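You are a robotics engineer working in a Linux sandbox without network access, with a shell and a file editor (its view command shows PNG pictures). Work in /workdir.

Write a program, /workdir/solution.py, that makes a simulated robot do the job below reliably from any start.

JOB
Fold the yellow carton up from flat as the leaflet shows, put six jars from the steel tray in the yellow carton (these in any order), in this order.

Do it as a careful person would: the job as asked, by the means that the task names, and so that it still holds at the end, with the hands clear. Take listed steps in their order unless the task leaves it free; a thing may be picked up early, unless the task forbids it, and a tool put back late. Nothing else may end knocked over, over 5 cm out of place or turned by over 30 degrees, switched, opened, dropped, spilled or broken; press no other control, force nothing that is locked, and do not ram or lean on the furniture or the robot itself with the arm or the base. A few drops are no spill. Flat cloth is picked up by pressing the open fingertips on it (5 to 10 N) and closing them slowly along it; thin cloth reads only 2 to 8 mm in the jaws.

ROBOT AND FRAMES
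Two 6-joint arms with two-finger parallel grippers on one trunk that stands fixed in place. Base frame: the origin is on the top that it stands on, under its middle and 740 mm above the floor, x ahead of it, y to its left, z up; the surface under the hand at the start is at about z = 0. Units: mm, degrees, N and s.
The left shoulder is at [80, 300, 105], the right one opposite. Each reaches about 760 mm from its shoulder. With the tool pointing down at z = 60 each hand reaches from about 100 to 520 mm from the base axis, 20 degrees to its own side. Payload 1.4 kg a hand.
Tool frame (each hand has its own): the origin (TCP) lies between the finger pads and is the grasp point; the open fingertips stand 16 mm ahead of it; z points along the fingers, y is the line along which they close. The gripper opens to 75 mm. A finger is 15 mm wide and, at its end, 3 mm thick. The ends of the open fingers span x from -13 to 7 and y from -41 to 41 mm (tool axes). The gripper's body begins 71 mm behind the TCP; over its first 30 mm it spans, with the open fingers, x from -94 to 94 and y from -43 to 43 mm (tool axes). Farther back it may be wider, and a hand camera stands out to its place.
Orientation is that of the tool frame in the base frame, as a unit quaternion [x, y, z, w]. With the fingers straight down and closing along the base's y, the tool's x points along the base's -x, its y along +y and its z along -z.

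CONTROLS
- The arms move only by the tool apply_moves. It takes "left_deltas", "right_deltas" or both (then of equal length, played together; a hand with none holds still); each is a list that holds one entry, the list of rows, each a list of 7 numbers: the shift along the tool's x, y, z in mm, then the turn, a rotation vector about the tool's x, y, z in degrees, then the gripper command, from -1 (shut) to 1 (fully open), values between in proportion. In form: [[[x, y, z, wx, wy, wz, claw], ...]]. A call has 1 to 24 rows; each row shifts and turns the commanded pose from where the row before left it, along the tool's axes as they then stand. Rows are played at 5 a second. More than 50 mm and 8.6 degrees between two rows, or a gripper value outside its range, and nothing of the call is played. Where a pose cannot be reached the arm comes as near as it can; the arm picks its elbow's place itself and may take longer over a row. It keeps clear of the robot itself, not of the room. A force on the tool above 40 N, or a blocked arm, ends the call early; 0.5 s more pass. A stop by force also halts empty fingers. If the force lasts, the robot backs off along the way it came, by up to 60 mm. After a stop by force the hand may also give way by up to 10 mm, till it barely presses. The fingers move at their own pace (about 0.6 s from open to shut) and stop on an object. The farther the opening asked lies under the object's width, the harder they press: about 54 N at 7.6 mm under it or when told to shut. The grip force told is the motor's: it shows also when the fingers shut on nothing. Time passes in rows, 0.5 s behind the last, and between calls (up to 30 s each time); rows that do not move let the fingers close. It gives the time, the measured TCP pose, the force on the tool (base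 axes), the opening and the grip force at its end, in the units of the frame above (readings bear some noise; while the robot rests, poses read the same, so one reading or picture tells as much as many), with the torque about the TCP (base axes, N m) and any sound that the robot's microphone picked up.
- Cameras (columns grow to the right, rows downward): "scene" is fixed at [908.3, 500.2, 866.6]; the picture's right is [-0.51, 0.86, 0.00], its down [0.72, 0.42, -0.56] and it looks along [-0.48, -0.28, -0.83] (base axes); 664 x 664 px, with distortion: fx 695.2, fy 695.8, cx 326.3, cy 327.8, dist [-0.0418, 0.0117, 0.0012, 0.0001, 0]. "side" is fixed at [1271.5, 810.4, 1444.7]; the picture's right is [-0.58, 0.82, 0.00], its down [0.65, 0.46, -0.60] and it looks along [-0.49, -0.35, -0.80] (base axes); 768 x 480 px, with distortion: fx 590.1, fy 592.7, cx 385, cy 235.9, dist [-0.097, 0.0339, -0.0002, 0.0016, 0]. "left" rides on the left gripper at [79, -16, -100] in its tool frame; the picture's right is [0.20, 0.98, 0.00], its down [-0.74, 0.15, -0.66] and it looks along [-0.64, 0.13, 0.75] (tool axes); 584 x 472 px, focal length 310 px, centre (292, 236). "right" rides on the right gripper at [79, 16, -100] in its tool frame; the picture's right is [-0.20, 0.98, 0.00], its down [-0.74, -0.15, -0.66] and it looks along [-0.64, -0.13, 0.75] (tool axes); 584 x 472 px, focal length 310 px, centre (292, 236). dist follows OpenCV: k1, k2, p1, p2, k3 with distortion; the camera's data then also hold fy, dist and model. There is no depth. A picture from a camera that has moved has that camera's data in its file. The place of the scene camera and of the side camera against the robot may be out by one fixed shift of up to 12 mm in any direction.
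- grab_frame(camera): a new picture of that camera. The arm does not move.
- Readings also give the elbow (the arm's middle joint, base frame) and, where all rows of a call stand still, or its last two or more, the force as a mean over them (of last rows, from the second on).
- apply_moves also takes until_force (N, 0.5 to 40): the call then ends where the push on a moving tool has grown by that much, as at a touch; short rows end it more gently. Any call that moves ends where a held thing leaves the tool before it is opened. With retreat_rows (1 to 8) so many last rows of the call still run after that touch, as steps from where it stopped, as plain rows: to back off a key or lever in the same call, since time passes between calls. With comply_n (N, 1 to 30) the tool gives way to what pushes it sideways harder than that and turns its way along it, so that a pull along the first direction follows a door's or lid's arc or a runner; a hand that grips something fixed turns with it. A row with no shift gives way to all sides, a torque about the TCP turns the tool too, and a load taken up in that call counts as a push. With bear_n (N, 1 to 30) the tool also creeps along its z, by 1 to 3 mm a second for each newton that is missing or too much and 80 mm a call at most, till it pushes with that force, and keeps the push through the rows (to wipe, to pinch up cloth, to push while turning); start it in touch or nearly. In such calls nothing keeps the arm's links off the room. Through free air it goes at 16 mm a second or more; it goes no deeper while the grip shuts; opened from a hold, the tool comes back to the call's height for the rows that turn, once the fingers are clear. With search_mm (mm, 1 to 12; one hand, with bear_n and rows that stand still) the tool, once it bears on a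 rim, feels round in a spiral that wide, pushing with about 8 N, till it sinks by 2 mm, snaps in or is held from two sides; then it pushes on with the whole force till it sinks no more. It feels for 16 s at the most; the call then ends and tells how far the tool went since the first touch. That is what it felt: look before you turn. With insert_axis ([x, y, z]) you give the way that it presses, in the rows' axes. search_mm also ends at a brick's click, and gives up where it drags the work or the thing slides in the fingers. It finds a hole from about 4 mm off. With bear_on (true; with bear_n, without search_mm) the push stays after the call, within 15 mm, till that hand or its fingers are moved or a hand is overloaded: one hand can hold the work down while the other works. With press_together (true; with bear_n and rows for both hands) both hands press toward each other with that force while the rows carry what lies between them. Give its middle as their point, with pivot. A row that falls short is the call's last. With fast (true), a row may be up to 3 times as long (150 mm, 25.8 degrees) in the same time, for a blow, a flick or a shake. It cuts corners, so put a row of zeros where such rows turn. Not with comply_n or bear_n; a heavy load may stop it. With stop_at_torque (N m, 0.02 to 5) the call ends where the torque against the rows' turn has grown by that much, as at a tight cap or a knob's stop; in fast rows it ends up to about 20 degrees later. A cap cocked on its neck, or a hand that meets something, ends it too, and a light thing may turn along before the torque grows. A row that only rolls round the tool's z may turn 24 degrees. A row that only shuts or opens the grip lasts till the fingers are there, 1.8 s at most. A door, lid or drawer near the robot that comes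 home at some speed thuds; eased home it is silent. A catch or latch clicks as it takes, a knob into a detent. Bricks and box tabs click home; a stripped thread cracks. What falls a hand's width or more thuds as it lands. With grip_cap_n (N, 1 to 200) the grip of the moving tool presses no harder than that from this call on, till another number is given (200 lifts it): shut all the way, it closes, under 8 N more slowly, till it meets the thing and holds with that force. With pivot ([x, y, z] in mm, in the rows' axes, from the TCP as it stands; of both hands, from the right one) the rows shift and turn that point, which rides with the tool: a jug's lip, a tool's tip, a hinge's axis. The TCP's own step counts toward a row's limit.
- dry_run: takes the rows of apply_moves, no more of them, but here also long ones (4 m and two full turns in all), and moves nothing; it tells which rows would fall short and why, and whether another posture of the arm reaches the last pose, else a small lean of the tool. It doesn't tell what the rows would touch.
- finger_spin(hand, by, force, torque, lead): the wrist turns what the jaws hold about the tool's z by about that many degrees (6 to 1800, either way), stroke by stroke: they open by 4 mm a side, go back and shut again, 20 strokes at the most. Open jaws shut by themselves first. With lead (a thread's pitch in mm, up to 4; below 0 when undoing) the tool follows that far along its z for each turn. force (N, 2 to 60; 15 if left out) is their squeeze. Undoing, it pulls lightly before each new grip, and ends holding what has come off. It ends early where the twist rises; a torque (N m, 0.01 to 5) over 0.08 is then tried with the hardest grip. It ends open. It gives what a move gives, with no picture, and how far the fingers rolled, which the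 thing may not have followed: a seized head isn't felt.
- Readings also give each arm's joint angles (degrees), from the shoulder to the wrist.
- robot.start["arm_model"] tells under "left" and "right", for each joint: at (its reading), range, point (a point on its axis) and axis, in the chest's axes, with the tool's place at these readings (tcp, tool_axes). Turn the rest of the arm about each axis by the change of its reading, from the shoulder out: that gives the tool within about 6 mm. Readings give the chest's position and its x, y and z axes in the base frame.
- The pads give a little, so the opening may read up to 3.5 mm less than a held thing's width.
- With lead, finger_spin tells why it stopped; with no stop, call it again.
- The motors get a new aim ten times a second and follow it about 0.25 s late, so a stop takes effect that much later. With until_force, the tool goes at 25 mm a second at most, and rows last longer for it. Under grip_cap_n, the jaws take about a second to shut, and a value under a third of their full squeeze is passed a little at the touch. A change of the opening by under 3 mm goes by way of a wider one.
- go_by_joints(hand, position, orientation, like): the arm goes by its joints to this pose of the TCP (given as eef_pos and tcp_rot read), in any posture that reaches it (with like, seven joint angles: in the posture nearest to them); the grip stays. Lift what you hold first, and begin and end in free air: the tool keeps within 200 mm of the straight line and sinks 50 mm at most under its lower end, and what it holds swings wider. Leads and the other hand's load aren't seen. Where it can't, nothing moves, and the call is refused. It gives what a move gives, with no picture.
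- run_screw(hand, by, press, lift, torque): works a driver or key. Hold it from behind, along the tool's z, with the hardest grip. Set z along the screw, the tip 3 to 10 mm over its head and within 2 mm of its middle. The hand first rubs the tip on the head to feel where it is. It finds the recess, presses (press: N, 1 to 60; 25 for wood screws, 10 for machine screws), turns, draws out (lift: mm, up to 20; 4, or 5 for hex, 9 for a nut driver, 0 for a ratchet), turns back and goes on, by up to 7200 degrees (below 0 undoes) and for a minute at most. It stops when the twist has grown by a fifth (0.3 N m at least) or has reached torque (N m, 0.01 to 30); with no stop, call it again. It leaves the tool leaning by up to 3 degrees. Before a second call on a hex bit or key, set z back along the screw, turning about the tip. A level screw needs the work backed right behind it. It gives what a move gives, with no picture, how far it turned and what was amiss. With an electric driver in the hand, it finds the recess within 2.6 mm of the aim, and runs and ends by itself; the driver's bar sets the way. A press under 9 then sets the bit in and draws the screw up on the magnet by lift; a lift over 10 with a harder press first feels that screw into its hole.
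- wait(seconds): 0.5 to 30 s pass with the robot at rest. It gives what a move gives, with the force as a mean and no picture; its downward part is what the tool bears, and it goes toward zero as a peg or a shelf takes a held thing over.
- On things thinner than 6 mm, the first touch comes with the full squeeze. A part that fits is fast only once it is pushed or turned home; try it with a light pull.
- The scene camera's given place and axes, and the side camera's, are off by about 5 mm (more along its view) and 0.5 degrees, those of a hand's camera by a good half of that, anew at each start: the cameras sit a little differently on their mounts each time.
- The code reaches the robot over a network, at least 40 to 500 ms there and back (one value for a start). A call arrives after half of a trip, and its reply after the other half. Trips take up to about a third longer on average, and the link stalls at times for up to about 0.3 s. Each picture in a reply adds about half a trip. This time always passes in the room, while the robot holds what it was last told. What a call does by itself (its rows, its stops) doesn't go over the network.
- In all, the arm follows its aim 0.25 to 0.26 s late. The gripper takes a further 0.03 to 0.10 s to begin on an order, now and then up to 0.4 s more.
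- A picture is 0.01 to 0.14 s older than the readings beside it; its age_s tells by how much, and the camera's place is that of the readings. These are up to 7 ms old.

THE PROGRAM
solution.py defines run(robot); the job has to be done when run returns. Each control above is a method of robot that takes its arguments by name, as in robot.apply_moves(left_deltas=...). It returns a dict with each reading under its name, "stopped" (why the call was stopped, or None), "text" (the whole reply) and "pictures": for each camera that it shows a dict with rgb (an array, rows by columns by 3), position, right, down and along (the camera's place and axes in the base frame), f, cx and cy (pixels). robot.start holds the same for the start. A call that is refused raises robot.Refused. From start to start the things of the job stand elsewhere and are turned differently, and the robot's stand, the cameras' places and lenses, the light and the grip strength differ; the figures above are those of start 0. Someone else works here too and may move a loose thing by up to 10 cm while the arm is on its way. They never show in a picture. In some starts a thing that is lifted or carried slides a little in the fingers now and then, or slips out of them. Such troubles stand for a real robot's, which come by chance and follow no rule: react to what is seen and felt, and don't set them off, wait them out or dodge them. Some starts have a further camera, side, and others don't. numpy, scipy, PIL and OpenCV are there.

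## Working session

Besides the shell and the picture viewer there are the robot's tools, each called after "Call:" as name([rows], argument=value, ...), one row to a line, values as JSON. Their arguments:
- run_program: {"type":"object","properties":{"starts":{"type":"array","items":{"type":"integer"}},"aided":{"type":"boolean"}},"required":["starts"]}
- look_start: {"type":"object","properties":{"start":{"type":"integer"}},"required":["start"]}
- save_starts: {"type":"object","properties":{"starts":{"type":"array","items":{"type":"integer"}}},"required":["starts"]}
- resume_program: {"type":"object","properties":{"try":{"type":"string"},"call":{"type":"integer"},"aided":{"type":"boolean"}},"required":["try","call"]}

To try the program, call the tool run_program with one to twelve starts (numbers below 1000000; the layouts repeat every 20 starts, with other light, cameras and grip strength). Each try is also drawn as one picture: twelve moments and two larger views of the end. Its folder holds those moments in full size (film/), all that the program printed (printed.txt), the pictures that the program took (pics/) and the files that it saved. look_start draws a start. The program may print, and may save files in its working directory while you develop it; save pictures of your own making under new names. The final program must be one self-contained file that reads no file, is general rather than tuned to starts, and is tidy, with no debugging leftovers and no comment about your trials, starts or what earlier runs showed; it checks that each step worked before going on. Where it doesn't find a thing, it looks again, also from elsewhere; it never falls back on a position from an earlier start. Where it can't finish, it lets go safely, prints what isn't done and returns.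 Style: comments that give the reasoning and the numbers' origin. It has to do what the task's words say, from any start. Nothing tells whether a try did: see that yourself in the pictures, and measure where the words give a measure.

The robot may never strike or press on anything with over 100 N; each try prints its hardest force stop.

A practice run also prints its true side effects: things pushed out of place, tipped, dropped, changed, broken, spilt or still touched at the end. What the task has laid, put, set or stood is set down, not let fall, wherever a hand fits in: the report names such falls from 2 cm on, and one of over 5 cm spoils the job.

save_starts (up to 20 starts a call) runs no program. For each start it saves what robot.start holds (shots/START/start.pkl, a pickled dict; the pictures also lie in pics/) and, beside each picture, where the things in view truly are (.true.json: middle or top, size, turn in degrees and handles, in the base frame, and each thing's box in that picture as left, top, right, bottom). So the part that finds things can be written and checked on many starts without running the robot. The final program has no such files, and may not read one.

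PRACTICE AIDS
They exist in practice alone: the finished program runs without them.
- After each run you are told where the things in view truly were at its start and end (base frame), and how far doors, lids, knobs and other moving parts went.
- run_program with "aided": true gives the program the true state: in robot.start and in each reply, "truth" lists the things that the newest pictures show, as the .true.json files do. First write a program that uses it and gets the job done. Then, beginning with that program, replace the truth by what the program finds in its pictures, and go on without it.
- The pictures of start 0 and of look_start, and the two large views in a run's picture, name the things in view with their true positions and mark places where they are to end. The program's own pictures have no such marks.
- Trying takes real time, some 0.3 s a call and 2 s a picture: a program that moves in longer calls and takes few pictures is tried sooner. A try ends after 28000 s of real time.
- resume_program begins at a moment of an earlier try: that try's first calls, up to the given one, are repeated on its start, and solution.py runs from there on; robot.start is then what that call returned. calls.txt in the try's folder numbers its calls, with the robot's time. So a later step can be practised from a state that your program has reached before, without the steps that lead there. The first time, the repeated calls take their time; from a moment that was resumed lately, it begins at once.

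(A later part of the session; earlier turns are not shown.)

```bash
cd /workdir && cat src/g_fold.py
```

```text
# ---------------------------------------------------------------- moves on the card
# All in the carton's frame. A style is (place along the crease, sign, pitch), as in Hinge.grip.
# A crease gives like a spring up to its greatest bend so far and keeps about 0.6 of what goes beyond 17 degrees.

RUN_UP = 12  # a pushing fingertip is set down this far short of the edge
SLOPE = 38  # the fingers' slope when they take a flat flap; the wrist allows little less
WALL_DEPTH, WALL_BEND = 24, 146  # bent further, the hand meets the floor
EAR_BEND = 160
END_LENGTH = OUTER + TOP + INNER
END_DEPTH, END_BEND = 68, 97  # the pinch spans the two upper creases, so that only the lowest gives; more wedges the walls apart
INNER_DEPTH, ROLL = 24, 152  # rolled further, the gripper's body meets the long walls
INNER_GRIP = INNER - INNER_DEPTH
WALL_STYLES = list(itertools.product((-90, -45, 0, 45, 90), SIDES, range(-30, 31, 10)))
LIFT_STYLES = list(itertools.product((0,), SIDES, (0,)))  # pitched, the gripper's body meets the edge of so deep a pinch
END_STYLES = list(itertools.product((0,), SIDES, range(-30, 31, 10)))
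EAR_STYLES = list(itertools.product(SIDES, (-15, 0, 15)))


def flap_lie(carton, crease):
    """How far a flap's free edge is from its crease, the slope of that line, and the flap's slope at the edge."""
    if crease[0] == "wall":
        return WALL, max(0, carton.folds[crease]), max(0, carton.folds[crease])
    slopes = np.maximum(0, np.cumsum([carton.folds[crease] for crease in end_creases(crease[1])]))
    out, up = [OUTER, TOP, INNER] @ cos(slopes), [OUTER, TOP, INNER] @ sin(slopes)
    return np.hypot(out, up), angle(up, out), slopes[-1]


def catch_slope(lie):
    return max(SLOPE, lie[1] + 8, lie[2])


def catch_ways(hinge, length, depth, lie, place, sign, pitch):
    """Takes a flap that overhangs the table: in from outside with one finger beneath it, then straight up,
    so that its edge stays where it first lay on that finger. The other finger comes down on it only at the
    last; if it touched sooner, it would push the carton away and the pinch would be too shallow."""
    (chord, start, _), slope = lie, catch_slope(lie)
    out, up = hinge.flap(slope)
    held = hinge.grip(slope, length - depth, place, sign, pitch)

    def lifted(deg, spare):
        edge = hinge.point + place * hinge.along + np.interp(deg, (start, slope), (chord, length)) * hinge.flap(deg)[0]
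        gap = min(75, CARD + depth * sin(slope - deg) / cos(slope - deg) + spare)
        return at_tip(edge - depth * out - up * CARD / 2, held.R, gap, -sign)

    beyond, above = hinge.flap(start)
    under = lifted(start, 26).but(-8 * above)
    outside = under.but(beyond * (depth * cos(slope - start) + 12) + above * 0.3 * (depth - WALL_DEPTH))
    rising = [lifted(deg, 0.3 * depth) for deg in np.linspace(start, slope - 4, 5)]
    return [outside, under, lifted(start, 26)] + rising + [lifted(slope - 2, 0.1 * depth)] + [held] * 2


def bend_ways(flap, start, end, radius, place, sign, pitch, step=8):
    """Swings a pinched panel. flap(deg) gives its crease and that crease's fold when the panel slopes by deg."""
    return [hinge.grip(fold, radius, place, sign, pitch).but(2 * Z) for hinge, fold in map(flap, span(start, end, step))]


def plain(hinge):
    return lambda deg: (hinge, deg)


def ear_job(hinge, start, end, step):
    """Swings an ear, pinched from above 55 mm from its crease and about 20 mm deep."""
    def job(sign, pitch):
        ways = []
        for deg in np.r_[start, span(start, end, step)]:
            out, up = hinge.flap(deg)
            R = tool(out * sin(pitch) - hinge.along * cos(pitch), sign * up)
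            ways.append(at_tip(hinge.point + 55 * out + 26 * hinge.along, R, 0))
        return ways
    return job


def end_hinge(hinge, outer, top):
    """The inner wall's crease, for these folds of the two creases below it."""
    return hinge.next(outer, OUTER).next(top, TOP)


def end_flap(carton, side):
    """How an end bends when its inner wall is turned. The loose carton takes up no sideways force,
    so all three creases carry the same moment, and each gives like a spring up to its former
    greatest bend. Beyond that it is the top crease that is to yield."""
    hinge = carton.hinge(("outer", side))
    rest = np.array([carton.folds[crease] for crease in end_creases(side)])
    worked = np.clip(np.maximum(rest, 0) / 0.6 + 13, rest + 1, np.maximum(92, rest + 1))
    folds = np.array([2 * rest - worked, worked, worked + [0, 100, 0]])

    def flap(deg):
        outer, top = (np.interp(deg, folds.sum(1), folds[:, k]) for k in (0, 1))
        return end_hinge(hinge, outer, top), deg - outer - top
    return flap


def rolled_way(carton, side, sign, pitch):
    """The pinch on the inner wall at the end of the roll, with the outer wall upright."""
    return end_hinge(carton.hinge(("outer", side)), 91, ROLL - 104).grip(13, INNER_GRIP, 0, sign, pitch)


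def roll_ways(carton, side, sign, pitch):
    """The waypoints that take an end's inner wall, and those that roll it over the carton."""
    hinge, flap = carton.hinge(("outer", side)), end_flap(carton, side)
    rest = min(ROLL, sum(carton.folds[crease] for crease in end_creases(side)))
    start = max(68, rest)  # the wrist may not reach a flatter pose, so the closing fingers lift the flap to this
    out, up = hinge.flap(start)

    def lifted(deg, spare=0):
        inner, fold = flap(deg)
        gap = CARD + INNER_DEPTH * sin(start - deg) / cos(start - deg)
        tip = inner.point + INNER * inner.flap(fold)[0] - INNER_DEPTH * out + up * (gap - CARD) / 2
        return at_tip(tip, hinge.grip(start, 0, 0, sign, pitch).R, gap, 0).but(gap=gap + spare)

    taken = [lifted(rest, 30)] * 2 + [lifted(rest, 10)] + [lifted(deg) for deg in np.linspace(rest, start, 3)]
    ways = [inner.grip(fold, INNER_GRIP, 0, sign, pitch) for inner, fold in map(flap, span(start, ROLL, 6))]
    last = rolled_way(carton, side, sign, pitch)
    ways += [last.but(p - last.p) for p in np.linspace(ways[-1].p, last.p, int(norm(ways[-1].p - last.p) / 4) + 1)[1:]]
    # The two upper creases are about equally strong, but the tabs only reach their slots if the upper bend lies in
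    # the top one. A push downward loads that one the more. It may begin once the pinch is inside the outer wall's
    # foot; a pull inward, against the table's friction, keeps that wall upright under it.
    rolled = []
    for way in ways:
        inside = (hinge.point - way.p - TIP * way.R[:, 2]) @ hinge.out
        down, inward, drag = (np.interp(inside, at, (0, most)) for at, most in (((-4, 14), 9), ((-21, 5), 3), ((-4, 30), 6)))
        rolled.append(way.but(-drag * hinge.out, force=-down * Z - inward * hinge.out))
    return taken + [lifted(start, -CARD)] * 2, rolled


def press_way(hinge, sign, pitch, roll, lean, gap, finger, down, inward, slide):
    """One fingertip (1: the one toward the carton's middle) bears on the inner wall, which is turned
    by roll against the upright outer wall. The fingers slope by lean."""
    top = np.clip(roll - 12, 0, 92)
    inner = end_hinge(hinge, 90, top)
    out, up = inner.flap(roll - top)
    R = hinge.grip(lean, 0, 0, sign, pitch).R
    tip = inner.point + (INNER_GRIP + slide) * out - up * CARD / 2
    return at_tip(tip, R, gap, finger * sign, -down * Z - inward * hinge.out)


# The hand cannot follow the inner wall down into the carton, so it goes on by pressing. The upper finger
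# presses the wall level. The fingers meet on it and the inner one takes over; the other opens out past the
# outer wall. The inner finger then sweeps the wall down and in, till the fingers stand astride both walls;
# it slides near to the wall's edge, or the tabs would jam on the floor.
# Rows: steps to it, share of the pitch, then the arguments of press_way from roll on.
PRESS = np.array([
    (0, 1, 62, ROLL, 3, -1, 6, 1, 0), (2, 1, 64, 142, 18, -1, 4, 1, 0), (4, 0.6, 72, 115, 32, -1, 4.5, 1, 0),
    (3, 0.3, 92, 106, 32, -1, 5, 0.5, 0), (4, 0.3, 94, 82, 32, -1, 5, 0.5, 0), (3, 0.3, 92, 82, 0, -1, 5, 0.5, 0),
    (5, 0.3, 90, 116, 0, 1, 4.5, 0.5, 3), (7, 0.3, 90, 116, 60, 1, 4.5, 0.5, 3), (3, 0.3, 104, 94, 60, 1, 5, 0.5, 3),
    (4, 0.3, 128, 92, 42, 1, 6, 0, 2), (3, 0.3, 145, 94, 35, 1, 7, 0, 9), (3, 0.3, 152, 96, 32, 1, 5, 0, 17),
    (4, 0.3, 180, 88, 8, 1, 0, 0, 17)])


def press_ways(carton, side, sign, pitch):
    rows = np.vstack([np.linspace(a[1:], b[1:], int(b[0]) + 1)[1:] for a, b in zip(PRESS, PRESS[1:])])
    ways = [press_way(carton.hinge(("outer", side)), sign, pitch * share, *key) for share, *key in rows]
    for way, gap in zip(ways[1:], rows[:, 3]):
        way.gap = gap  # the fingers answer a row sooner than the arm
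    return ways


def seat_way(carton, side, sign, pitch):
    """Fingers astride an end's two walls, their tips some 15 mm over the floor."""
    return press_way(carton.hinge(("outer", side)), sign, pitch * PRESS[-1, 1], 180, 90, 8, 1, 0, 0, 15).but(gap=0)


# ---------------------------------------------------------------- handling the carton

def strain(joints):
    """A cost for working near the joints' limits."""
    return np.where(joints < 1, np.inf, np.maximum(0, 9 - joints) ** 2 * 8)


class Work:
    """What the steps share. A rating gives, for places of the carton, a cost and the best style for a step."""

    def __init__(self, arm, eyes):
        self.arm, self.eyes = arm, eyes

    @property
    def carton(self):
        return self.eyes.carton

    def table(self):
        """For planning the carton's way, the tray and the jars on it count as one block."""
        table, tray = self.eyes.table(False), Block(self.eyes.tray, TRAY, 0, JAR_TOP)
        return Table(table.edge, [tray] + [b for b in table.blocks if tray.distance(np.r_[b.place[:2], 0]) > -20])

    def play(self, ways, **options):
        return self.arm.play(self.carton.ways(ways), **options)

    def holds(self):
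        return 0.9 < self.arm.gap < 12  # pinched card reads about 2 mm, empty jaws 0

    def until(self, done, step, tries, failure):
        """Repeats a step till it is seen to have worked."""
        for _ in range(tries):
            if done():
                return
            try:
                step()
            except Trouble as trouble:
                failure = f"{failure.split(' (')[0]} ({trouble})"
                self.arm.withdraw()
                self.eyes.look(self.carton)
        if not done():
            raise Trouble(failure)

    def approach(self, way, back=45):
        """Over the walls to a spot behind the waypoint, a last look, then straight in."""
        arm = self.arm
        way, = self.carton.ways([way])
        behind = way.but(back=back)
        above = arm.eased(behind.but(max(0, 62 - lowest(behind)) * Z))
        behind = arm.eased(behind)
        arm.play(arm.route(above, max(75, self.carton.rim()[:, 2].max() + 20)))
        self.eyes.confirm()
        return arm.glide(above, behind) * bool(above.p[2] > behind.p[2] + 5) + arm.glide(behind, way, 18) * bool(back)

    def let_go(self, gap=30, back=45):
        arm = self.arm
        here = arm.aim.but(gap=gap)
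        arm.play([here, here] + arm.glide(here, arm.eased(here.but(back=back))), insist=True)

    def shove(self, start, inward, end, pose, down, drag, check):
        """Sets the shut fingertips down short of start and pushes on to end. pose(tip) gives the waypoint."""
        arm, heading = self.arm, unit(end - start)
        before = pose(start - RUN_UP * inward)
        above = arm.eased(before.but(40 * Z))
        arm.play(arm.route(above, 130))
        check()
        press = drag * heading - down * Z
        tips = np.linspace(start, end, int(norm(end - start) / 10) + 2) - 3 * inward
        ways = [pose(tip).but(force=press) for tip in tips]
        arm.play(arm.glide(above, before, 12) + [before.but(force=-down * Z)] + arm.line(before, ways[0], 6) + ways[1:])
        short = np.clip((ways[-1].p - arm.now.p) @ heading, 0, 25)  # friction holds the soft arm back
        if short > 4:
            arm.play(arm.line(ways[-1], pose(tips[-1] + short * heading).but(force=press), 6))
        here = arm.now.but(gap=0)
        arm.play([here.but(-3 * heading), here.but(8 * Z - 6 * heading), arm.eased(here.but(45 * Z - 6 * heading))])

    def push(self, rate):
        """One straight push on the flat blank's edge, toward a place that rates well."""
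        arm, carton, table = self.arm, self.carton, self.table()
        goals = PLACES.reshape(-1, 3)
        goals = goals[abs(wrap(goals[:, 2] - carton.place[2])) < 75]
        costs = rate(goals)[0] + 4 * abs(wrap(goals[:, 2] - carton.place[2]))  # great turns are hard to foresee
        goals, costs = goals[np.isfinite(costs)], costs[np.isfinite(costs)]
        if not len(goals):
            raise Trouble("there is no room to bring a wall to the table's edge")
        edge, rim = HALF_V + WALL, carton.rim()
        spots = [([u, -v * edge, 0], v * Y) for v in SIDES for u in (-110, -70, -35, 0, 35, 70, 110)]
        spots += [([u * 180, -v * (edge - 6), 0], v * Y) for u in SIDES for v in SIDES]
        spots += [([u * (HALF_U + END_LENGTH), v, 0], -u * X) for u in SIDES for v in (-75, 0, 75)]

        def stances(tips, inward):
            """Of the ways in which the hand can stand, the one that goes farthest; and its room at each tip."""
            options = []
            for lean, roll in itertools.product((0.3, 0.55), (90, -90, 0, 180)):
                R = tool(-Z - lean * inward, rot(Z, roll) @ inward)
                p, axes = tips - TIP * R[:, 2], np.tile(R, (len(tips), 1, 1))
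                options.append((R, np.minimum(3 * ease(arm, p, axes)[1], table.hand_room(p, axes))))
                if options[-1][1].min() > 12:
                    break
            return max(options, key=lambda option: (np.append(option[1] < 6, True).argmax(), option[1].min()))

        def blocked(track, tips, inward):
            room = table.room(rim, track)
            tips = np.vstack([tips[0] - RUN_UP * inward, tips[1:]])
            return ((room < min(4, room[0] - 3)) | (stances(tips, inward)[1] < 6) | (table.clearance(tips) < 6) |
                    (tips[:, 1] > table.edge - 15) | (track[:, 1] > max(table.edge - 50, track[0, 1])))

        start, inward, end, place = plan_shove(
            carton.place, spots, 135, blocked, lambda track: (costs + 8 * apart(track[:, None], goals, 170)).min(1))
        R = stances(np.linspace(start - RUN_UP * inward, end, 8), inward)[0]
        # The tip bears lightly on the table, so that it cannot ride up on the card.
        self.shove(start, inward, end, lambda tip: at_tip(tip, R, 0), 2, 2.5, self.eyes.confirm)
        self.eyes.look(carton.moved(place))

    def carry(self, rate):
        """Slides the carton, held by a standing wall, along the first leg of the way to a place that rates well."""
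        arm, carton = self.arm, self.carton
        for spots in ((0,), (-85, 85)):  # at a wall's middle if it can be
            grips = [carton.hinge(("wall", side)).grip(carton.folds["wall", side], WALL - 26, spot, sign, 0)
                     for side in SIDES if carton.folds["wall", side] > 50 for sign in SIDES for spot in spots]
            legs = plan_carry(arm, self.table(), carton, grips, lambda places: rate(places)[0])
            if legs:
                break
        else:
            raise Trouble("there is no room to turn the carton")
        grip, places = legs[0]
        places = np.vstack([carton.place, places[1:-1], places[-1]])
        places[:, 2] = np.degrees(np.unwrap(np.radians(places[:, 2])))
        places[1:-1] = (places[:-2] + places[1:-1] + places[2:]) / 3
        arm.play(self.approach(grip.but(gap=44), 35) + carton.ways([grip] * 3))
        if self.holds():
            ways = [carton.moved(place).ways([grip.but(3 * Z)])[0] for place in places]
            arm.play(ways)
            here = arm.now
            carton = carton.moved(places[np.argmin([norm(w.p - here.p) + norm(rotvec(w.R.T @ here.R)) for w in ways])])
        self.let_go()
        self.eyes.look(carton)

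    def bring(self, rate):
        """Moves the carton till it lies where the next step can be done; gives that step's style."""
        for attempt in range(7):
            cost, style = rate(self.carton.place[None])
            if cost[0] < 350 + 150 * attempt:
                return style[0]
            standing = any(self.carton.folds["wall", side] > 50 for side in SIDES)
            (self.carry if standing else self.push)(rate)
        raise Trouble("the carton could not be brought into place")


class Folder(Work):
    """The leaflet's steps."""

    def __init__(self, arm, eyes):
        super().__init__(arm, eyes)
        self.clicked = set()

    def fold(self):
        def each(things, done, step, failure):
            left = list(things)
            while left:
                thing = left.pop(self.handiest(left))
                self.until(lambda: done(thing), lambda: step(thing), 5, failure)

        def over(deg):
            return lambda crease: self.carton.folds[crease] > deg

        walls, ears, ends = ([crease for crease in CREASES if crease[0] == name] for name in ("wall", "ear", "outer"))
        each(walls, over(68), self.raise_wall, "a long wall is not up")
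        each(ears, over(62), self.fold_ear, "an ear is not folded in")
        each(ends, over(38), self.lift_end, "an outer end wall is not up")
        each([("inner", side) for side in SIDES], self.locked, self.lock_end, "an end is not locked")

    def handiest(self, creases):
        """Which of these creases to work next: one that is in reach, else the one that faces the table's edge."""
        def effort(crease):
            cost = self.rating(crease)(self.carton.place[None])[0][0]
            return min(cost, 600) - 100 * (rot(Z, self.carton.place[2]) @ self.carton.hinge(
                ("outer", crease[1]) if crease[0] == "inner" else crease).out)[1]
        return np.argmin([effort(crease) for crease in creases])

    def rating(self, crease):
        return {"wall": self.wall_rating, "ear": self.ear_rating, "outer": self.lift_rating,
                "inner": self.lock_rating}[crease[0]](crease)

    def edge_rating(self, crease, length, depth, bend, styles, overhang, slack, swept):
        """For taking a flap where it overhangs the table's edge; a finger cannot get under it on the table."""
        arm, table, hinge = self.arm, self.table(), self.carton.hinge(crease)
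        lie = flap_lie(self.carton, crease)

        def job(*style):
            return (catch_ways(hinge, length, depth, lie, *style)[:2] +
                    bend_ways(plain(hinge), lie[1], bend, length - depth, *style, 37))

        def rate(places):
            cost, chosen = np.full(len(places), np.inf), np.zeros(len(places), int)
            facing = (rot(Z, places[:, 2]) @ hinge.out)[:, 1]
            for place in sorted({style[0] for style in styles}):
                tip = placed([hinge.point + place * hinge.along + length * hinge.out], places)[:, 0]
                over = tip[:, 1] - table.edge - 12 * np.sqrt(1 - np.minimum(facing ** 2, 1)) - overhang * facing
                near = np.flatnonzero((facing > 0.5) & (over > -6) & (over < slack))
                room = table.room(swept, places[near])
                near, room = near[room > 0], room[room > 0]
                some = np.flatnonzero(np.array(styles)[:, 0] == place)
                best, joints = best_style(arm, table, job, [styles[i] for i in some], places[near])
                price = (strain(joints) + np.maximum(0, 20 - room) ** 2 + abs(np.array(styles)[some[best]]) @ [0.5, 0, 4] +
                         np.maximum(0, 270 - places[near, 0]) ** 2 / 3 +  # nearer, the ears swing against the arm's foot
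                         (over[near] - 8) ** 2 * np.where(over[near] < 8, 1, (20 / slack) ** 2))
                better = price < cost[near]
                cost[near[better]], chosen[near[better]] = price[better], some[best[better]]
            return cost, chosen
        return rate

    def bend(self, crease, styles, length, depth, bend, hold, rest):
        """Takes a flap at the table's edge, bends it past where it is to stay, and leads it back.
        Gives the fold that it should be left with."""
        style = styles[self.bring(self.rating(crease))]
        arm, hinge, lie = self.arm, self.carton.hinge(crease), flap_lie(self.carton, crease)
        ways, slope = catch_ways(hinge, length, depth, lie, *style), catch_slope(lie)
        there = arm.play(self.approach(ways[0], 0) + self.carton.ways(arm.line(ways[0], ways[1], 12) + ways[2:]), insist=True)
        if not (there and self.holds() and (crease[0] == "wall" or self.deep_enough(crease, slope)) and
                self.play(bend_ways(plain(hinge), slope, bend, length - depth, *style))):
            return self.carton.folds[crease]
        arm.wait(hold)  # a crease that is held gives in further
        self.play(bend_ways(plain(hinge), bend, rest + 6, length - depth, *style))
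        return rest

    # ------------------------------------------------------------ leaflet 2: the long walls

    def wall_rating(self, wall):
        swept = np.vstack([self.carton.moved(folds={wall: deg}).rim() for deg in (15, 90, WALL_BEND)])
        return self.edge_rating(wall, WALL, WALL_DEPTH, WALL_BEND, WALL_STYLES, 34, 60, np.unique(swept, axis=0))

    def raise_wall(self, wall):
        rest = self.bend(wall, WALL_STYLES, WALL, WALL_DEPTH, WALL_BEND, 6, 81)
        self.let_go()
        self.eyes.look(self.carton.moved(folds={wall: rest}), [wall])

    # ------------------------------------------------------------ leaflet 3: the ears

    def ear_rating(self, ear):
        """A place is the better, the more of the other unfolded ears are in reach there too."""
        arm, carton, table = self.arm, self.carton, self.table()

        def rate(places):
            def reached(ear):
                job = ear_job(carton.hinge(ear), carton.folds[ear], EAR_BEND, 40)
                return best_style(arm, table, lambda *style: [job(*style)[0].but(back=20)] + job(*style), EAR_STYLES, places)
            chosen, joints = reached(ear)
            cost = strain(joints + 2)
            if len(places) > 1:
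                for other in CREASES:
                    if other[0] == "ear" and other != ear and carton.folds[other] < 62:
                        cost += np.minimum(strain(reached(other)[1] + 2), 500)
            return cost, chosen
        return rate

    def fold_ear(self, ear):
        style = EAR_STYLES[self.bring(self.rating(ear))]
        arm, hinge, rest = self.arm, self.carton.hinge(ear), self.carton.folds[ear]
        ways = ear_job(hinge, rest, EAR_BEND, 8)(*style)
        arm.play(self.approach(ways[0].but(gap=44), 35) + self.carton.ways([ways[0]] * 3))
        if self.holds() and self.play(ways[1:]):
            arm.wait(1)
            self.play(ear_job(hinge, EAR_BEND, 94, 8)(*style)[1:])
            rest = 82
        self.let_go(24)
        self.eyes.look(self.carton.moved(folds={ear: rest}), [ear])

    # ------------------------------------------------------------ leaflet 4: the outer end walls

    def lift_rating(self, outer):
        swept = np.vstack([self.carton.moved(folds={outer: deg}).rim() for deg in (15, 60)])
        return self.edge_rating(outer, END_LENGTH, END_DEPTH, END_BEND, LIFT_STYLES, 80, 100, np.unique(swept, axis=0))

    def deep_enough(self, outer, slope):
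        """Whether the pinch reaches past the top crease; by as much as the carton was pushed away, it does not."""
        pinched = self.carton.moved(folds=zip(end_creases(outer[1]), (slope, 0, 0)))
        seen, share = self.eyes.match(pinched)
        tip = [self.carton.hinge(outer).point, np.zeros(3)]
        (crease, middle), (moved, _) = pinched.world(tip), seen.world(tip)
        return share < 0.6 or (crease - moved) @ unit(crease - middle) < 12

    def lift_end(self, outer):
        rest = self.bend(outer, LIFT_STYLES, END_LENGTH, END_DEPTH, END_BEND, 4, 52)
        self.let_go(30, 85)
        self.eyes.look(self.carton.moved(folds={outer: rest}), end_creases(outer[1]))

    # ------------------------------------------------------------ leaflet 5: the inner walls

    def tucked(self, side):
        return sum(self.carton.folds[crease] for crease in end_creases(side)) > 225

    def locked(self, inner):
        return inner in self.clicked and self.tucked(inner[1])

    def lock_rating(self, inner):
        """The end must lie on the table, or the carton tips when it is pressed. It must face the table's edge:
        any other way, the forearm comes too near to the leaflet or to the arm's own foot."""
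        arm, carton, table, side = self.arm, self.carton, self.table(), inner[1]
        tucked, drifted = self.tucked(side), carton.rim() - 15 * side * X  # the hand drags the carton a little

        def job(_, sign, pitch):
            if tucked:
                return [seat_way(carton, side, sign, pitch).but(back=back) for back in (0, 40)]
            taken, rolled = roll_ways(carton, side, sign, pitch)
            return [taken[0].but(back=25)] + rolled[::-4][::-1] + press_ways(carton, side, sign, pitch)[::-6][::-1]

        def rate(places):
            cost, chosen = np.full(len(places), np.inf), np.zeros(len(places), int)
            inside = table.edge - placed([[side * HALF_U, v, 0] for v in (-40, 40)], places)[..., 1].max(1)
            askew = abs(wrap(places[:, 2] - 90 * side))
            near = np.flatnonzero((inside > 0) & (askew < 35))
            chosen[near], joints = best_style(arm, table, job, END_STYLES, places[near])
            cost[near] = (strain(joints) + 6 * abs(np.array(END_STYLES)[chosen[near], -1]) + askew[near] ** 2 / 2 +
                          np.maximum(0, 14 - inside[near]) ** 2 + np.clip(12 - table.room(drifted, places[near]), 0, 15) ** 2)
            return cost, chosen
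        return rate

    def roll_end(self, side, style):
        """Rolls the inner wall over, and presses it down till the fingers stand astride both walls."""
        arm = self.arm
        taken, rolled = roll_ways(self.carton, side, *style)
        there = arm.play(self.approach(taken[0], 30) + self.carton.ways(taken[1:]), insist=True)
        if not (there and self.holds() and self.play(rolled, insist=True) and self.holds()):
            return False
        # The carton has slid along with the hand.
        planned, = self.carton.ways([rolled_way(self.carton, side, *style)])
        self.eyes.carton = self.carton.moved(self.carton.place + (arm.now.p - planned.p) * [1, 1, 0])
        ways = press_ways(self.carton, side, *style)
        # The pauses between calls fall where one finger rests on the level wall.
        return all(self.play(part, insist=True) for part in (ways[:21], ways[21:31], ways[31:]))

    def seat_end(self, seat):
        """Squeezed hard, the two walls stand askew and the tabs stay over their slots. Held lightly and pushed
        down, the fingers slide on the outer wall and draw the inner one home. True if both walls were held."""
        arm, clicks = self.arm, self.arm.clicks
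        for squeeze in (10, 17):
            self.play([seat.but(force=-Z)] * 3, insist=True, grip_cap_n=200)
            if not (6 < arm.gap < 11 and arm.now.p[2] < seat.p[2] + 9):
                return False
            self.play([seat] * 3, insist=True, grip_cap_n=squeeze)
            for force in np.linspace(8, 15 + 1.1 * squeeze, 4):  # the fingers slide at about 1.5 times the squeeze
                if arm.clicks == clicks:
                    self.play([seat.but(force=-force * Z)] * 2, insist=True)
            if arm.clicks > clicks:
                break
            loose = arm.now.but(gap=13)
            arm.play([loose] * 2 + self.carton.ways([seat.but(gap=13)] * 2), insist=True, grip_cap_n=200)
        return True

    def lock_end(self, inner):
        arm, side = self.arm, inner[1]
        _, *style = END_STYLES[self.bring(self.rating(inner))]
        clicks, seat = arm.clicks, seat_way(self.carton, side, *style)
        astride = arm.play(self.approach(seat.but(gap=50), 55)) if self.tucked(side) else self.roll_end(side, style)
        held = astride and self.seat_end(seat)
        if arm.clicks > clicks:
            self.clicked.add(inner)
        arm.play([arm.now.but(gap=60)] * 2, insist=True, grip_cap_n=200)
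        self.let_go(60, 60)
        state = END_STATES[-1] if held and inner in self.clicked else END_STATES[-3]
        self.eyes.look(self.carton.moved(folds=zip(end_creases(side), state)), end_creases(side))
```

```bash
cd /workdir && cat src/a_kin.py src/b_arm.py src/c_box.py src/d_plan.py
```

```text
import itertools
import re

import cv2
import numpy as np
from scipy import ndimage, optimize, sparse
from scipy.sparse import csgraph
from scipy.spatial.transform import Rotation

X, Y, Z = np.eye(3)


class Trouble(Exception):
    """A step could not be done; the message says which."""


# ---------------------------------------------------------------- geometry

def sin(deg):
    return np.sin(np.radians(deg))


def cos(deg):
    return np.cos(np.radians(deg))


def angle(y, x):
    return np.degrees(np.arctan2(y, x))


def wrap(deg):
    return (deg + 180) % 360 - 180


def norm(v):
    return np.linalg.norm(v, axis=-1)


def unit(v):
    v = np.asarray(v, float)
    return v / norm(v)[..., None]


def rot(axis, deg):
    """Rotation matrices about one axis, for one angle or an array of them."""
    x, y, z = unit(axis)
    k = np.array([[0, -z, y], [z, 0, -x], [-y, x, 0]])
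    a = np.radians(np.asarray(deg, float))[..., None, None]
    return np.eye(3) + np.sin(a) * k + (1 - np.cos(a)) * (k @ k)


def rotvec(R):
    return np.degrees(Rotation.from_matrix(R).as_rotvec())


def from_rotvec(w):
    return Rotation.from_rotvec(np.radians(w)).as_matrix()


def tool(z, y):
    """The tool's axes for fingers that point along z and close along y."""
    z = unit(z)
    y = unit(y - z * np.dot(y, z))
    return np.column_stack([np.cross(y, z), y, z])


def span(a, b, step):
    """Even steps from a (left out) to b, none longer than step."""
    return np.linspace(a, b, max(1, int(np.ceil(abs(b - a) / step))) + 1)[1:]


# ---------------------------------------------------------------- kinematics
# Lengths and ranges of the left arm, as robot.start["arm_model"] gives them.
# Its third joint never moves and is left out here.

BASE = np.array([60., 300, 0])
UPPER_ARM, FOREARM, ELBOW_BEND = 264, np.hypot(245, 60), angle(60, 245)
WRIST_TO_TCP = np.array([44, 0, 166.3])
Q_MIN = np.array([-148, -88, ELBOW_BEND + 12, -88, 2, -118.])  # elbow kept off the stretched pose
Q_MAX = np.array([173, 118, 175, 88, 178, 118.])
DOWN = np.diag([-1., 1, -1])
TIP = 16  # the fingertips stand this far ahead of the TCP
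STIFFNESS = np.array([80, 80, 80, 20, 10, 10.])  # N m/rad, from the arm's give under a known force


def chain(q):
    """TCP place and axes, and each joint's point and axis."""
    r1 = rot(Z, -q[0])
    shoulder = BASE + r1 @ [20, 0, 105]
    elbow = shoulder + r1 @ rot(Y, q[1]) @ [0, 0, UPPER_ARM]
    fore = elbow + r1 @ rot(Y, q[1] + q[2] - 90) @ [245, 0, 60]
    r4 = r1 @ rot(Y, q[1] + q[2] + q[3] - 180)
    wrist = fore + r4 @ [0, 0, -74]
    r5 = r4 @ rot(X, q[4] - 90)
    R = r5 @ rot(Z, q[5]) @ DOWN
    points = np.array([BASE, shoulder, elbow, fore, wrist, wrist])
    axes = np.array([-Z, r1[:, 1], r1[:, 1], r1[:, 1], r4[:, 0], r5[:, 2]])
    return wrist + R @ WRIST_TO_TCP, R, points, axes


def forward(q):
    return chain(q)[:2]


def inverse(p, R):
    """Joint angles (elbow up) for one pose or arrays of poses; NaN out of reach."""
    x, y, z = np.moveaxis(p - R @ WRIST_TO_TCP - BASE, -1, 0)
    out = np.hypot(x, y)
    # The tool's axes as seen along and across the arm's own plane.
    along = (x * R[..., 0, 2] + y * R[..., 1, 2]) / out
    across = (x[..., None] * R[..., 1, :] - y[..., None] * R[..., 0, :]) / out[..., None]
    pitch = angle(along, R[..., 2, 2]) % 360
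    r, h = out - 20 - 74 * sin(pitch), z - 105 - 74 * cos(pitch)
    c = (r * r + h * h - UPPER_ARM ** 2 - FOREARM ** 2) / (2 * UPPER_ARM * FOREARM)
    bend = np.degrees(np.arccos(np.where(abs(c) <= 1, c, np.nan)))
    q2 = angle(r, h) - angle(FOREARM * sin(bend), UPPER_ARM + FOREARM * cos(bend))
    q3 = bend + ELBOW_BEND
    q5 = 90 + np.degrees(np.arcsin(np.clip(across[..., 2], -1, 1)))
    return np.stack([-angle(y, x), q2, q3, pitch - q2 - q3, q5, angle(-across[..., 0], across[..., 1])], -1)


def margin(q):
    """Degrees left to the nearest joint limit."""
    return np.nan_to_num(np.minimum(q - Q_MIN, Q_MAX - q).min(-1), nan=-99)


def give(q, force, at):
    """How far the soft joints must be led on for the arm to press with that force there."""
    _, _, points, axes = chain(q)
    return np.degrees((np.cross((at - points) / 1000, force) * axes).sum(1) / STIFFNESS)


# ---------------------------------------------------------------- the arm

class Way:
    """A waypoint: TCP place and axes, opening, and the force to press with at the fingertips."""

    def __init__(self, p, R, gap=None, force=None):
        self.p, self.R, self.gap, self.force = np.array(p, float), R, gap, force

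    def but(self, shift=(0, 0, 0), back=0, gap=None, force=None):
        return Way(self.p + shift - back * self.R[:, 2], self.R, self.gap if gap is None else gap, force)


def at_tip(tip, R, gap, side=0, force=None):
    """The waypoint that puts one fingertip (side: its sign on the tool's y; 0: their middle) there."""
    return Way(tip - R @ [0, side * gap / 2, TIP], R, gap, force)


class Arm:
    """The left arm, moved in true coordinates: its readings corrected by the joints' zero errors."""

    def __init__(self, robot):
        self.robot = robot
        self.zero, self.shift, self.clicks = np.zeros(6), np.zeros(3), 0
        self.read(robot.start)
        self.aim_q, self.aim_gap = self.q, 75

    def read(self, reply):
        self.reply = reply
        self.q = inverse(np.array(reply["left_eef_pos"], float), Rotation.from_quat(reply["left_tcp_rot"]).as_matrix())
        self.gap = reply["left_finger_gap"]
        self.force = np.array(reply["left_contact_force"], float)
        self.clicks += reply.get("text", "").count("click")

    def pose(self, q):
        p, R = forward(q + self.zero)
        return Way(p + self.shift, R)

    @property
    def now(self):
        return self.pose(self.q)

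    @property
    def aim(self):
        return self.pose(self.aim_q)

    def joints(self, p, R):
        return inverse(p - self.shift, R) - self.zero

    def room(self, ways):
        return margin(self.joints(np.array([w.p for w in ways]), np.array([w.R for w in ways]))).min()

    def eased(self, way):
        """The wrist cannot point down high up or far out: lean the fingers outward till it can.
        Failing that, the nearest pose that the joints allow."""
        out = unit((way.p - BASE) * [1, 1, 0])
        leans = rot(np.cross(out, Z), np.arange(0, 70, 2)) @ way.R
        for pull in (0, 25, 50, 100):
            q = self.joints(way.p - pull * out, leans)
            k = np.minimum(margin(q), 1.5).argmax()
            if margin(q[k]) > -30:
                break
        else:
            raise Trouble("a pose is out of the arm's reach")
        return self.pose(np.clip(q[k], Q_MIN + 1, Q_MAX - 1)).but(gap=way.gap)

    def play(self, ways, insist=False, **options):
        """Goes through the waypoints, joint by joint between them. False if the robot stopped early.
        With insist it goes on where it only stopped because card slid in the jaws."""
        rows, q0, gap = [], self.aim_q, self.aim_gap
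        for index, way in enumerate(ways):
            q = self.joints(way.p, way.R)
            if margin(q) < -3:
                raise Trouble("a pose is out of the arm's reach")
            if way.force is not None:
                q = q + give(q + self.zero, way.force, way.p + TIP * way.R[:, 2] - self.shift)
            q = np.clip(q, Q_MIN + 0.4, Q_MAX - 0.4)
            gap = gap if way.gap is None else float(np.clip(way.gap, 0, 75))
            for n in itertools.count(1):
                qs = np.linspace(q0, q, n + 1)
                poses = [forward(x) for x in qs]
                steps = [np.r_[Ra.T @ (pb - pa), rotvec(Ra.T @ Rb)] for (pa, Ra), (pb, Rb) in zip(poses, poses[1:])]
                if all(norm(s[:3]) < 45 and norm(s[3:]) < 8.55 for s in steps):  # a row's limits
                    break
            rows += [([*map(float, s), gap / 37.5 - 1], x, gap, index) for s, x in zip(steps, qs[1:])]
            q0 = q
        for i in range(0, len(rows), 24):
            part = rows[i:i + 24]
            _, self.aim_q, self.aim_gap, _ = part[-1]
            self.read(self.robot.apply_moves(left_deltas=[[row[0] for row in part]], **options))
            text = self.reply["text"]
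            if self.reply["stopped"] or "out of reach" in text:
                row = re.search(r"in row (\d+)", text)
                _, _, self.aim_gap, index = part[min(int(row[1]), len(part)) - 1 if row else -1]
                self.aim_q = self.q  # the robot has dropped the rest of the command
                return insist and "left the tool" in text and self.play(ways[index:], True, **options)
        return True

    def line(self, a, b, step=25, turn=8):
        """Waypoints along the straight line from a to b."""
        w = rotvec(a.R.T @ b.R)
        n = int(max(1, np.ceil(norm(b.p - a.p) / step), np.ceil(norm(w) / turn)))
        return [Way(a.p + (b.p - a.p) * k / n, a.R @ from_rotvec(w * k / n), b.gap, b.force) for k in range(1, n + 1)]

    def glide(self, a, b, step=25):
        """As line, for free air, where a waypoint may be eased."""
        return [way if self.room([way]) > 0 else self.eased(way) for way in self.line(a, b, step)]

    def route(self, goal, clear):
        """Waypoints to the goal, joint by joint, with the whole hand at least `clear` high on the way."""
        start = self.aim
        qs = np.linspace(self.aim_q, self.joints(goal.p, goal.R), 40)
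        if np.isnan(qs).any():
            raise Trouble("a pose is out of the arm's reach")
        ways, last = [], start
        for q in qs[1:-1]:
            way = self.pose(q)
            free = min(norm((way.p - start.p)[:2]), norm((way.p - goal.p)[:2]))
            free += 0.5 * min(norm(rotvec(start.R.T @ way.R)), norm(rotvec(goal.R.T @ way.R)))
            low = min(lowest(start), lowest(goal))
            way.p[2] += max(0, min(clear, low + 2 * free) - lowest(way))
            way.gap = goal.gap
            ways.append(self.eased(way))
        kept = []
        for way, ahead in zip(ways, ways[1:] + [goal]):
            if norm(ahead.p - last.p) > 44 or norm(rotvec(last.R.T @ ahead.R)) > 8.4:
                kept.append(way)
                last = way
        return kept + [goal]

    def withdraw(self):
        """Opens the fingers and draws them back and up, out of whatever they were at."""
        here = self.now.but(gap=min(75, self.gap + 30))
        back = self.eased(here.but(back=50 * (lowest(here) < 110)))
        up = self.eased(back.but(max(0, 110 - lowest(back)) * Z))
        self.play([here, here] + self.glide(here, back) + self.glide(back, up), insist=True, grip_cap_n=200)

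    def wait(self, seconds):
        self.read(self.robot.wait(seconds=seconds))


# The corners of the open fingertips and of the gripper's body, in tool axes, as the task gives them.
HAND = np.array([[x, y, TIP] for x in (-13, 7) for y in (-41, 41)] +
                [[x, y, -71] for x in (-94, 94) for y in (-43, 43)], float)


def lowest(way):
    return way.p[2] + (HAND @ way.R[2]).min()


# ---------------------------------------------------------------- the carton
# Its frame: origin under the floor's middle, u along the long side, v across, z up.
# The blank's measures (mm) are read off pictures of it lying flat.

CARD = 3
HALF_U, HALF_V = 130.5, 91.5  # the floor, to its creases
WALL, EAR_ROOT, EAR = 52.9, 127.3, 87.3  # a long wall's height and half length; an ear's length
OUTER, TOP, INNER = 53.5, 7, 50.6  # an end: outer wall, the strip on top, inner wall without its tabs
SIDES = (1, -1)
# Each panel's outline: along its crease, and away from it.
OUTLINES = {
    "wall": [(-EAR_ROOT, 0), (EAR_ROOT, 0), (EAR_ROOT, WALL), (-EAR_ROOT, WALL)],
    "ear": [(2.9, 0), (50.5, 0), (46.5, 63), (35.5, EAR), (2.9, EAR)],
    "outer": [(-92.7, 0), (92.7, 0), (92.7, OUTER), (-92.7, OUTER)],
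    "top": [(-90, 0), (90, 0), (90, TOP), (-90, TOP)],
    "inner": [(-89, 0), (89, 0), (86.5, INNER), (-86.5, INNER)],
}
TAB = [(32, INNER), (65, INNER), (65, INNER + 3), (32, INNER + 3)]
CREASES = ([("wall", v) for v in SIDES] + [("ear", u, v) for u in SIDES for v in SIDES] +
           [(name, u) for u in SIDES for name in ("outer", "top", "inner")])


class Hinge:
    """A crease in the carton's frame: a point on it, its direction, and the way the unfolded flap
    points (out) and folds to (up)."""

    def __init__(self, point, along, out, up):
        self.point, self.along, self.out, self.up = np.array(point, float), along, out, up

    def flap(self, deg):
        """The flap's direction and its inner face's normal when folded by deg."""
        return self.out * cos(deg) + self.up * sin(deg), self.up * cos(deg) - self.out * sin(deg)

    def next(self, deg, length):
        """The parallel crease at the far side of the flap."""
        out, up = self.flap(deg)
        return Hinge(self.point + length * out, self.along, out, up)

    def grip(self, deg, radius, place, sign, pitch, gap=0):
        """Fingers astride the flap, their tips `radius` from the crease and `place` along it.
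        They may lean along the crease by pitch; sign tells which finger is inside."""
        out, up = self.flap(deg)
        R = tool(self.along * sin(pitch) - out * cos(pitch), sign * up)
        return at_tip(self.point + place * self.along + radius * out, R, gap)


class Carton:
    """Where the carton lies and how far each crease is folded."""

    def __init__(self, x, y, yaw, folds=None):
        self.place = np.array([x, y, yaw], float)
        self.folds = dict(folds or dict.fromkeys(CREASES, 0.))

    def moved(self, place=None, folds=()):
        return Carton(*(self.place if place is None else place), {**self.folds, **dict(folds)})

    def world(self, points):
        return np.asarray(points, float) @ rot(Z, self.place[2]).T + [*self.place[:2], 0]

    def ways(self, ways):
        """Waypoints in the carton's frame, turned into the base frame."""
        R = rot(Z, self.place[2])
        return [Way(self.world(w.p), R @ w.R, w.gap, None if w.force is None else R @ w.force) for w in ways]

    def hinge(self, crease):
        name, side = crease[:2]
        if name == "wall":
            return Hinge([0, side * HALF_V, CARD / 2], X, side * Y, Z)
        if name == "ear":
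            wall = ("wall", crease[2])
            hinge = self.hinge(wall)
            out, up = hinge.flap(self.folds[wall])
            return Hinge(hinge.point + side * EAR_ROOT * X, out, side * X, up)
        if name == "outer":
            return Hinge([side * HALF_U, 0, CARD / 2], Y, side * X, Z)
        below, length = (("outer", side), OUTER) if name == "top" else (("top", side), TOP)
        return self.hinge(below).next(self.folds[below], length)

    def panels(self):
        """Each panel's corners, in the middle of the card, and its inner face's normal."""
        floor = [[u * HALF_U, v * HALF_V, CARD / 2] for u, v in ((1, 1), (-1, 1), (-1, -1), (1, -1))]
        panels = {("floor",): (np.array(floor), Z)}
        for crease in CREASES:
            hinge = self.hinge(crease)
            out, up = hinge.flap(self.folds[crease])
            panels[crease] = hinge.point + np.array(OUTLINES[crease[0]]) @ [hinge.along, out], up
            for v in SIDES * (crease[0] == "inner"):
                panels["tab", crease[1], v] = hinge.point + np.array(TAB) @ [v * hinge.along, out], up
        return panels

    def rim(self):
        """Points along the edges of the flaps, which hem in the floor, at most 45 mm apart."""
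        points = np.vstack([np.linspace(a, b, int(norm(b - a) / 45) + 2)[1:]
                            for name, (corners, _) in self.panels().items() if name[0] not in ("floor", "top", "tab")
                            for a, b in zip(corners, np.roll(corners, 1, 0))])
        return points[np.sort(np.unique(np.round(points / [14, 14, 30]), axis=0, return_index=True)[1])]

    def walls(self):
        """The finished carton's four walls."""
        return ([Block([*self.world([0, v * HALF_V, 0])[:2], self.place[2]], (HALF_U, 0), 3, 57) for v in SIDES] +
                [Block([*self.world([u * (HALF_U - 3), 0, 0])[:2], self.place[2]], (0, HALF_V), 6, 57) for u in SIDES])


# ---------------------------------------------------------------- room on the table

class Block:
    """An upright thing to keep clear of: a rectangle at a place (x, y, yaw), grown all round by a rounding.
    With lean it slopes back, toward its own -y."""

    def __init__(self, place, half=(0, 0), rounding=0, height=999, lean=0):
        self.place, self.half, self.rounding, self.height, self.lean = place, half, rounding, height, lean

    def distance(self, points):
        x, y, z = points[..., 0] - self.place[0], points[..., 1] - self.place[1], points[..., 2]
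        c, s = cos(self.place[2]), sin(self.place[2])
        u, v = abs(c * x + s * y) - self.half[0], abs(c * y - s * x + self.lean * z) - self.half[1]
        flat = np.hypot(np.maximum(u, 0), np.maximum(v, 0)) + np.minimum(np.maximum(u, v), 0) - self.rounding
        return np.where(z > self.height, np.hypot(np.maximum(flat, 0), z - self.height), flat)


POLE = Block((0, 0, 0), rounding=65)  # the trunk's foot
TURRET = Block(BASE, rounding=52, height=150)  # the arm's own foot and shoulder; only flat card passes under them
# The robot keeps its hand off the beam that carries the arms. How far, by dry runs: fingers, camera, gripper's body.
BEAM = Block((BASE[0], 0, 0), (0, 400), height=105)
KEEP_OFF = (((0, 0, 0), 80), ((79, -16, -100), 85), ((-44, 0, -90), 112))
# Balls that fill the hand (tool x, y, z and radius): rails, motor, wrist, the camera and its bracket.
BALLS = np.array([(-75, -20, -62, 25), (-75, 20, -62, 25), (-25, -18, -78, 27), (-25, 18, -78, 27), (-44, 0, -115, 42),
                  (-44, 0, -166, 48), (80, -16, -107, 19), (40, -10, -112, 16)], float)
PLACES = np.stack(np.meshgrid(np.arange(190, 481, 10.), np.arange(130, 331, 10.), np.arange(0, 360, 7.5),
                              indexing="ij"), -1)


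class Table:
    """The y of the table's left edge, and the things that stand on it."""

    def __init__(self, edge, blocks):
        self.edge, self.blocks = edge, blocks

    def plus(self, blocks):
        return Table(self.edge, self.blocks + blocks)

    def clearance(self, points):
        return np.min([block.distance(points) for block in self.blocks], 0)

    def hand_room(self, p, R, balls=BALLS):
        """How near (mm) the hand comes to anything, for one pose or arrays of poses."""
        points = p[..., None, :] + balls[:, :3] @ np.swapaxes(R, -1, -2)
        return (np.minimum(self.clearance(points), points[..., 2]) - balls[:, 3]).min(-1)

    def room(self, rim, places):
        """How near (mm) the card's rim comes to anything, for the carton at each of these places."""
        room = np.empty(len(places))
        for i in range(0, len(places), 3000):
            points = placed(rim, places[i:i + 3000])
            turret = TURRET.distance(points)
            turret = np.where(rim[:, 2] > 6, turret, np.maximum(turret, 8))  # flat card may pass, but rather not
            room[i:i + 3000] = np.minimum(self.clearance(points), turret).min(1)
        return np.minimum(room, self.edge - 40 - places[:, 1])  # its weight must stay well over the table


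def placed(points, places):
    """Points of a thing's own frame in the base frame, for each of several places."""
    return np.asarray(points, float) @ rot(Z, -places[:, 2]) + (places * [1, 1, 0])[:, None]


def apart(a, b, lever):
    """How far two places differ (mm), a turn counted at that lever."""
    return norm((a - b)[..., :2]) + np.radians(abs(wrap(a[..., 2] - b[..., 2]))) * lever


def ease(arm, p, R):
    """The joints for these poses, and their margin; less where the hand crowds the robot's own body."""
    q = arm.joints(p, R)
    crowded = np.minimum(norm(p[..., :2] - BASE[:2]) - 140, norm((p - R @ WRIST_TO_TCP - BASE)[..., :2]) - 90)
    for part, clear in KEEP_OFF:
        crowded = np.minimum(crowded, BEAM.distance(p + R @ part) - clear)
    return q, np.minimum(margin(q), crowded / 5)


def reach(arm, table, ways, places):
    """The least margin (degrees, or 3 mm of room for each) over waypoints of the carton's frame, for several places."""
    room, alive, roll = np.full(len(places), 99.), np.arange(len(places)), np.nan
    turns = rot(Z, places[:, 2])
    for way in ways:
        p, R = turns[alive] @ way.p + places[alive] * [1, 1, 0], turns[alive] @ way.R
        q, spare = ease(arm, p, R)
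        spare[abs(q[:, 5] - roll) > 120] = -99  # the roll cannot wrap round
        ok = spare > 0
        if way.p[2] > 25:  # lower than that, the hand works beyond the table's edge
            spare[ok] = np.minimum(spare[ok], table.hand_room(p[ok], R[ok], BALLS[[0, 1, 5, 6]]) / 3 + 1)
        room[alive] = np.minimum(room[alive], spare)
        alive, roll = alive[ok], q[ok, 5]
    return room


def best_style(arm, table, job, styles, places):
    """job(*style) gives waypoints; the style that suits each place best, and the margin it leaves.
    A style's last entry is its pitch, of which less is better."""
    rooms = np.array([reach(arm, table, job(*style), places) for style in styles])
    best = (np.minimum(rooms, 8) - 0.06 * np.abs(np.array(styles)[:, -1:])).argmax(0)
    return best, rooms[best, np.arange(len(places))]


def plan_carry(arm, table, carton, grips, goal_cost):
    """The cheapest way to slide the carton to a good place, as legs of (grip, places); none if there is no way.
    goal_cost(places) is infinite where the next step cannot be done."""
    places = PLACES.reshape(-1, 3)
    room = table.room(carton.rim(), places)
    near = apart(places, carton.place, 85)
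    keep = np.flatnonzero((room > -12) | ((near < near.min() + 50) & (room > -30)))
    places, room, near, n = places[keep], room[keep], near[keep], len(keep)
    index = np.full(PLACES.shape[:3], -1, np.int32)
    index.flat[keep] = np.arange(n)
    toll = 1 + np.maximum(0, 30 - room) ** 2 / 100 + 50 * (room < 0)  # it brushes past a thing only as a last resort
    padded = np.pad(np.pad(index, ((1, 1), (1, 1), (0, 0)), constant_values=-1), ((0, 0), (0, 0), (1, 1)), "wrap")
    cells = np.array(np.unravel_index(keep, index.shape)) + 1
    source, links = n * (len(grips) + 1), []
    for k, grip in enumerate(grips, 1):  # layer 0: let go; layer k: held by grip k
        spare = reach(arm, table, [grip, grip.but(back=25)], np.vstack([places, carton.place]))
        ok = spare[:-1] > 3
        here = np.flatnonzero(ok).astype(np.int32)
        for step in itertools.product((-1, 0, 1), repeat=3):
            there = padded[tuple(cells[:, here] + np.array(step)[:, None])]
            good = (there >= 0) & ok[there] & any(step)
            length = norm(np.array(step) * [10, 10, 15])
            links.append((k * n + here[good], k * n + there[good], length * toll[there[good]]))
        links += [(here, k * n + here, np.full(len(here), 400.)), (k * n + here, here, np.ones(len(here)))]
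        first = here[(near[here] < near.min() + 15) & (spare[-1] > 0.5)]
        links.append((np.full_like(first, source), k * n + first, 3 * near[first] + 1))
    a, b, cost = map(np.concatenate, zip(*links))
    graph = sparse.csr_matrix((cost, (a, b)), shape=(source + 1, source + 1))
    total, before = csgraph.dijkstra(graph, indices=source, return_predecessors=True)
    goals = np.flatnonzero(np.isfinite(total[:n]) & (room > 0))
    total = total[goals] + goal_cost(places[goals]) + 30 * toll[goals]
    if not np.isfinite(total).any():
        return []
    node, path = goals[total.argmin()], []
    while node != source:
        path.insert(0, node)
        node = before[node]
    return [(grips[k - 1], places[[node % n for node in nodes]])
            for k, nodes in itertools.groupby(path, lambda node: node // n) if k]


SHOVE_STEP = 8


def shoved(place, spot, heading, gyration):
    """The places that a flat thing goes through while a finger that sticks to it pushes straight on.
    gyration: the mean distance of its friction from its middle."""
    track = [np.array(place, float)]
    for _ in range(26):
        lever = rot(Z, track[-1][2]) @ spot
        turn = (lever[0] * heading[1] - lever[1] * heading[0]) * SHOVE_STEP / (gyration ** 2 + lever @ lever)
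        track.append(track[-1] + [*(heading[:2] * SHOVE_STEP + turn * lever[1::-1] * [1, -1]), np.degrees(turn)])
    return np.array(track)


def plan_shove(place, spots, gyration, blocked, price):
    """The best straight push on one of the spots (point and way to press, in the thing's frame): where
    it begins, the way to press, where it ends, and the place that this gives the thing.
    blocked(places, fingertips, way to press) and price(places) rate each step of a push."""
    options = []
    for spot, inward in spots:
        start, inward = placed([spot], place[None])[0, 0], rot(Z, place[2]) @ inward
        for slant in (-30, -15, 0, 15, 30):
            heading = rot(Z, slant) @ inward
            track = shoved(place, np.array(spot, float), heading, gyration)
            tips = start + np.arange(len(track))[:, None] * SHOVE_STEP * heading
            steps = np.arange(2, np.append(blocked(track, tips, inward), True).argmax())
            if len(steps):
                costs = price(track[steps]) + 0.5 * steps * SHOVE_STEP + 2 * abs(slant)
                k = steps[costs.argmin()]
                options.append((costs.min(), start, inward, tips[k], track[k]))
    if not options:
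        raise Trouble("there is no room to push")
    return min(options, key=lambda option: option[0])[1:]
```

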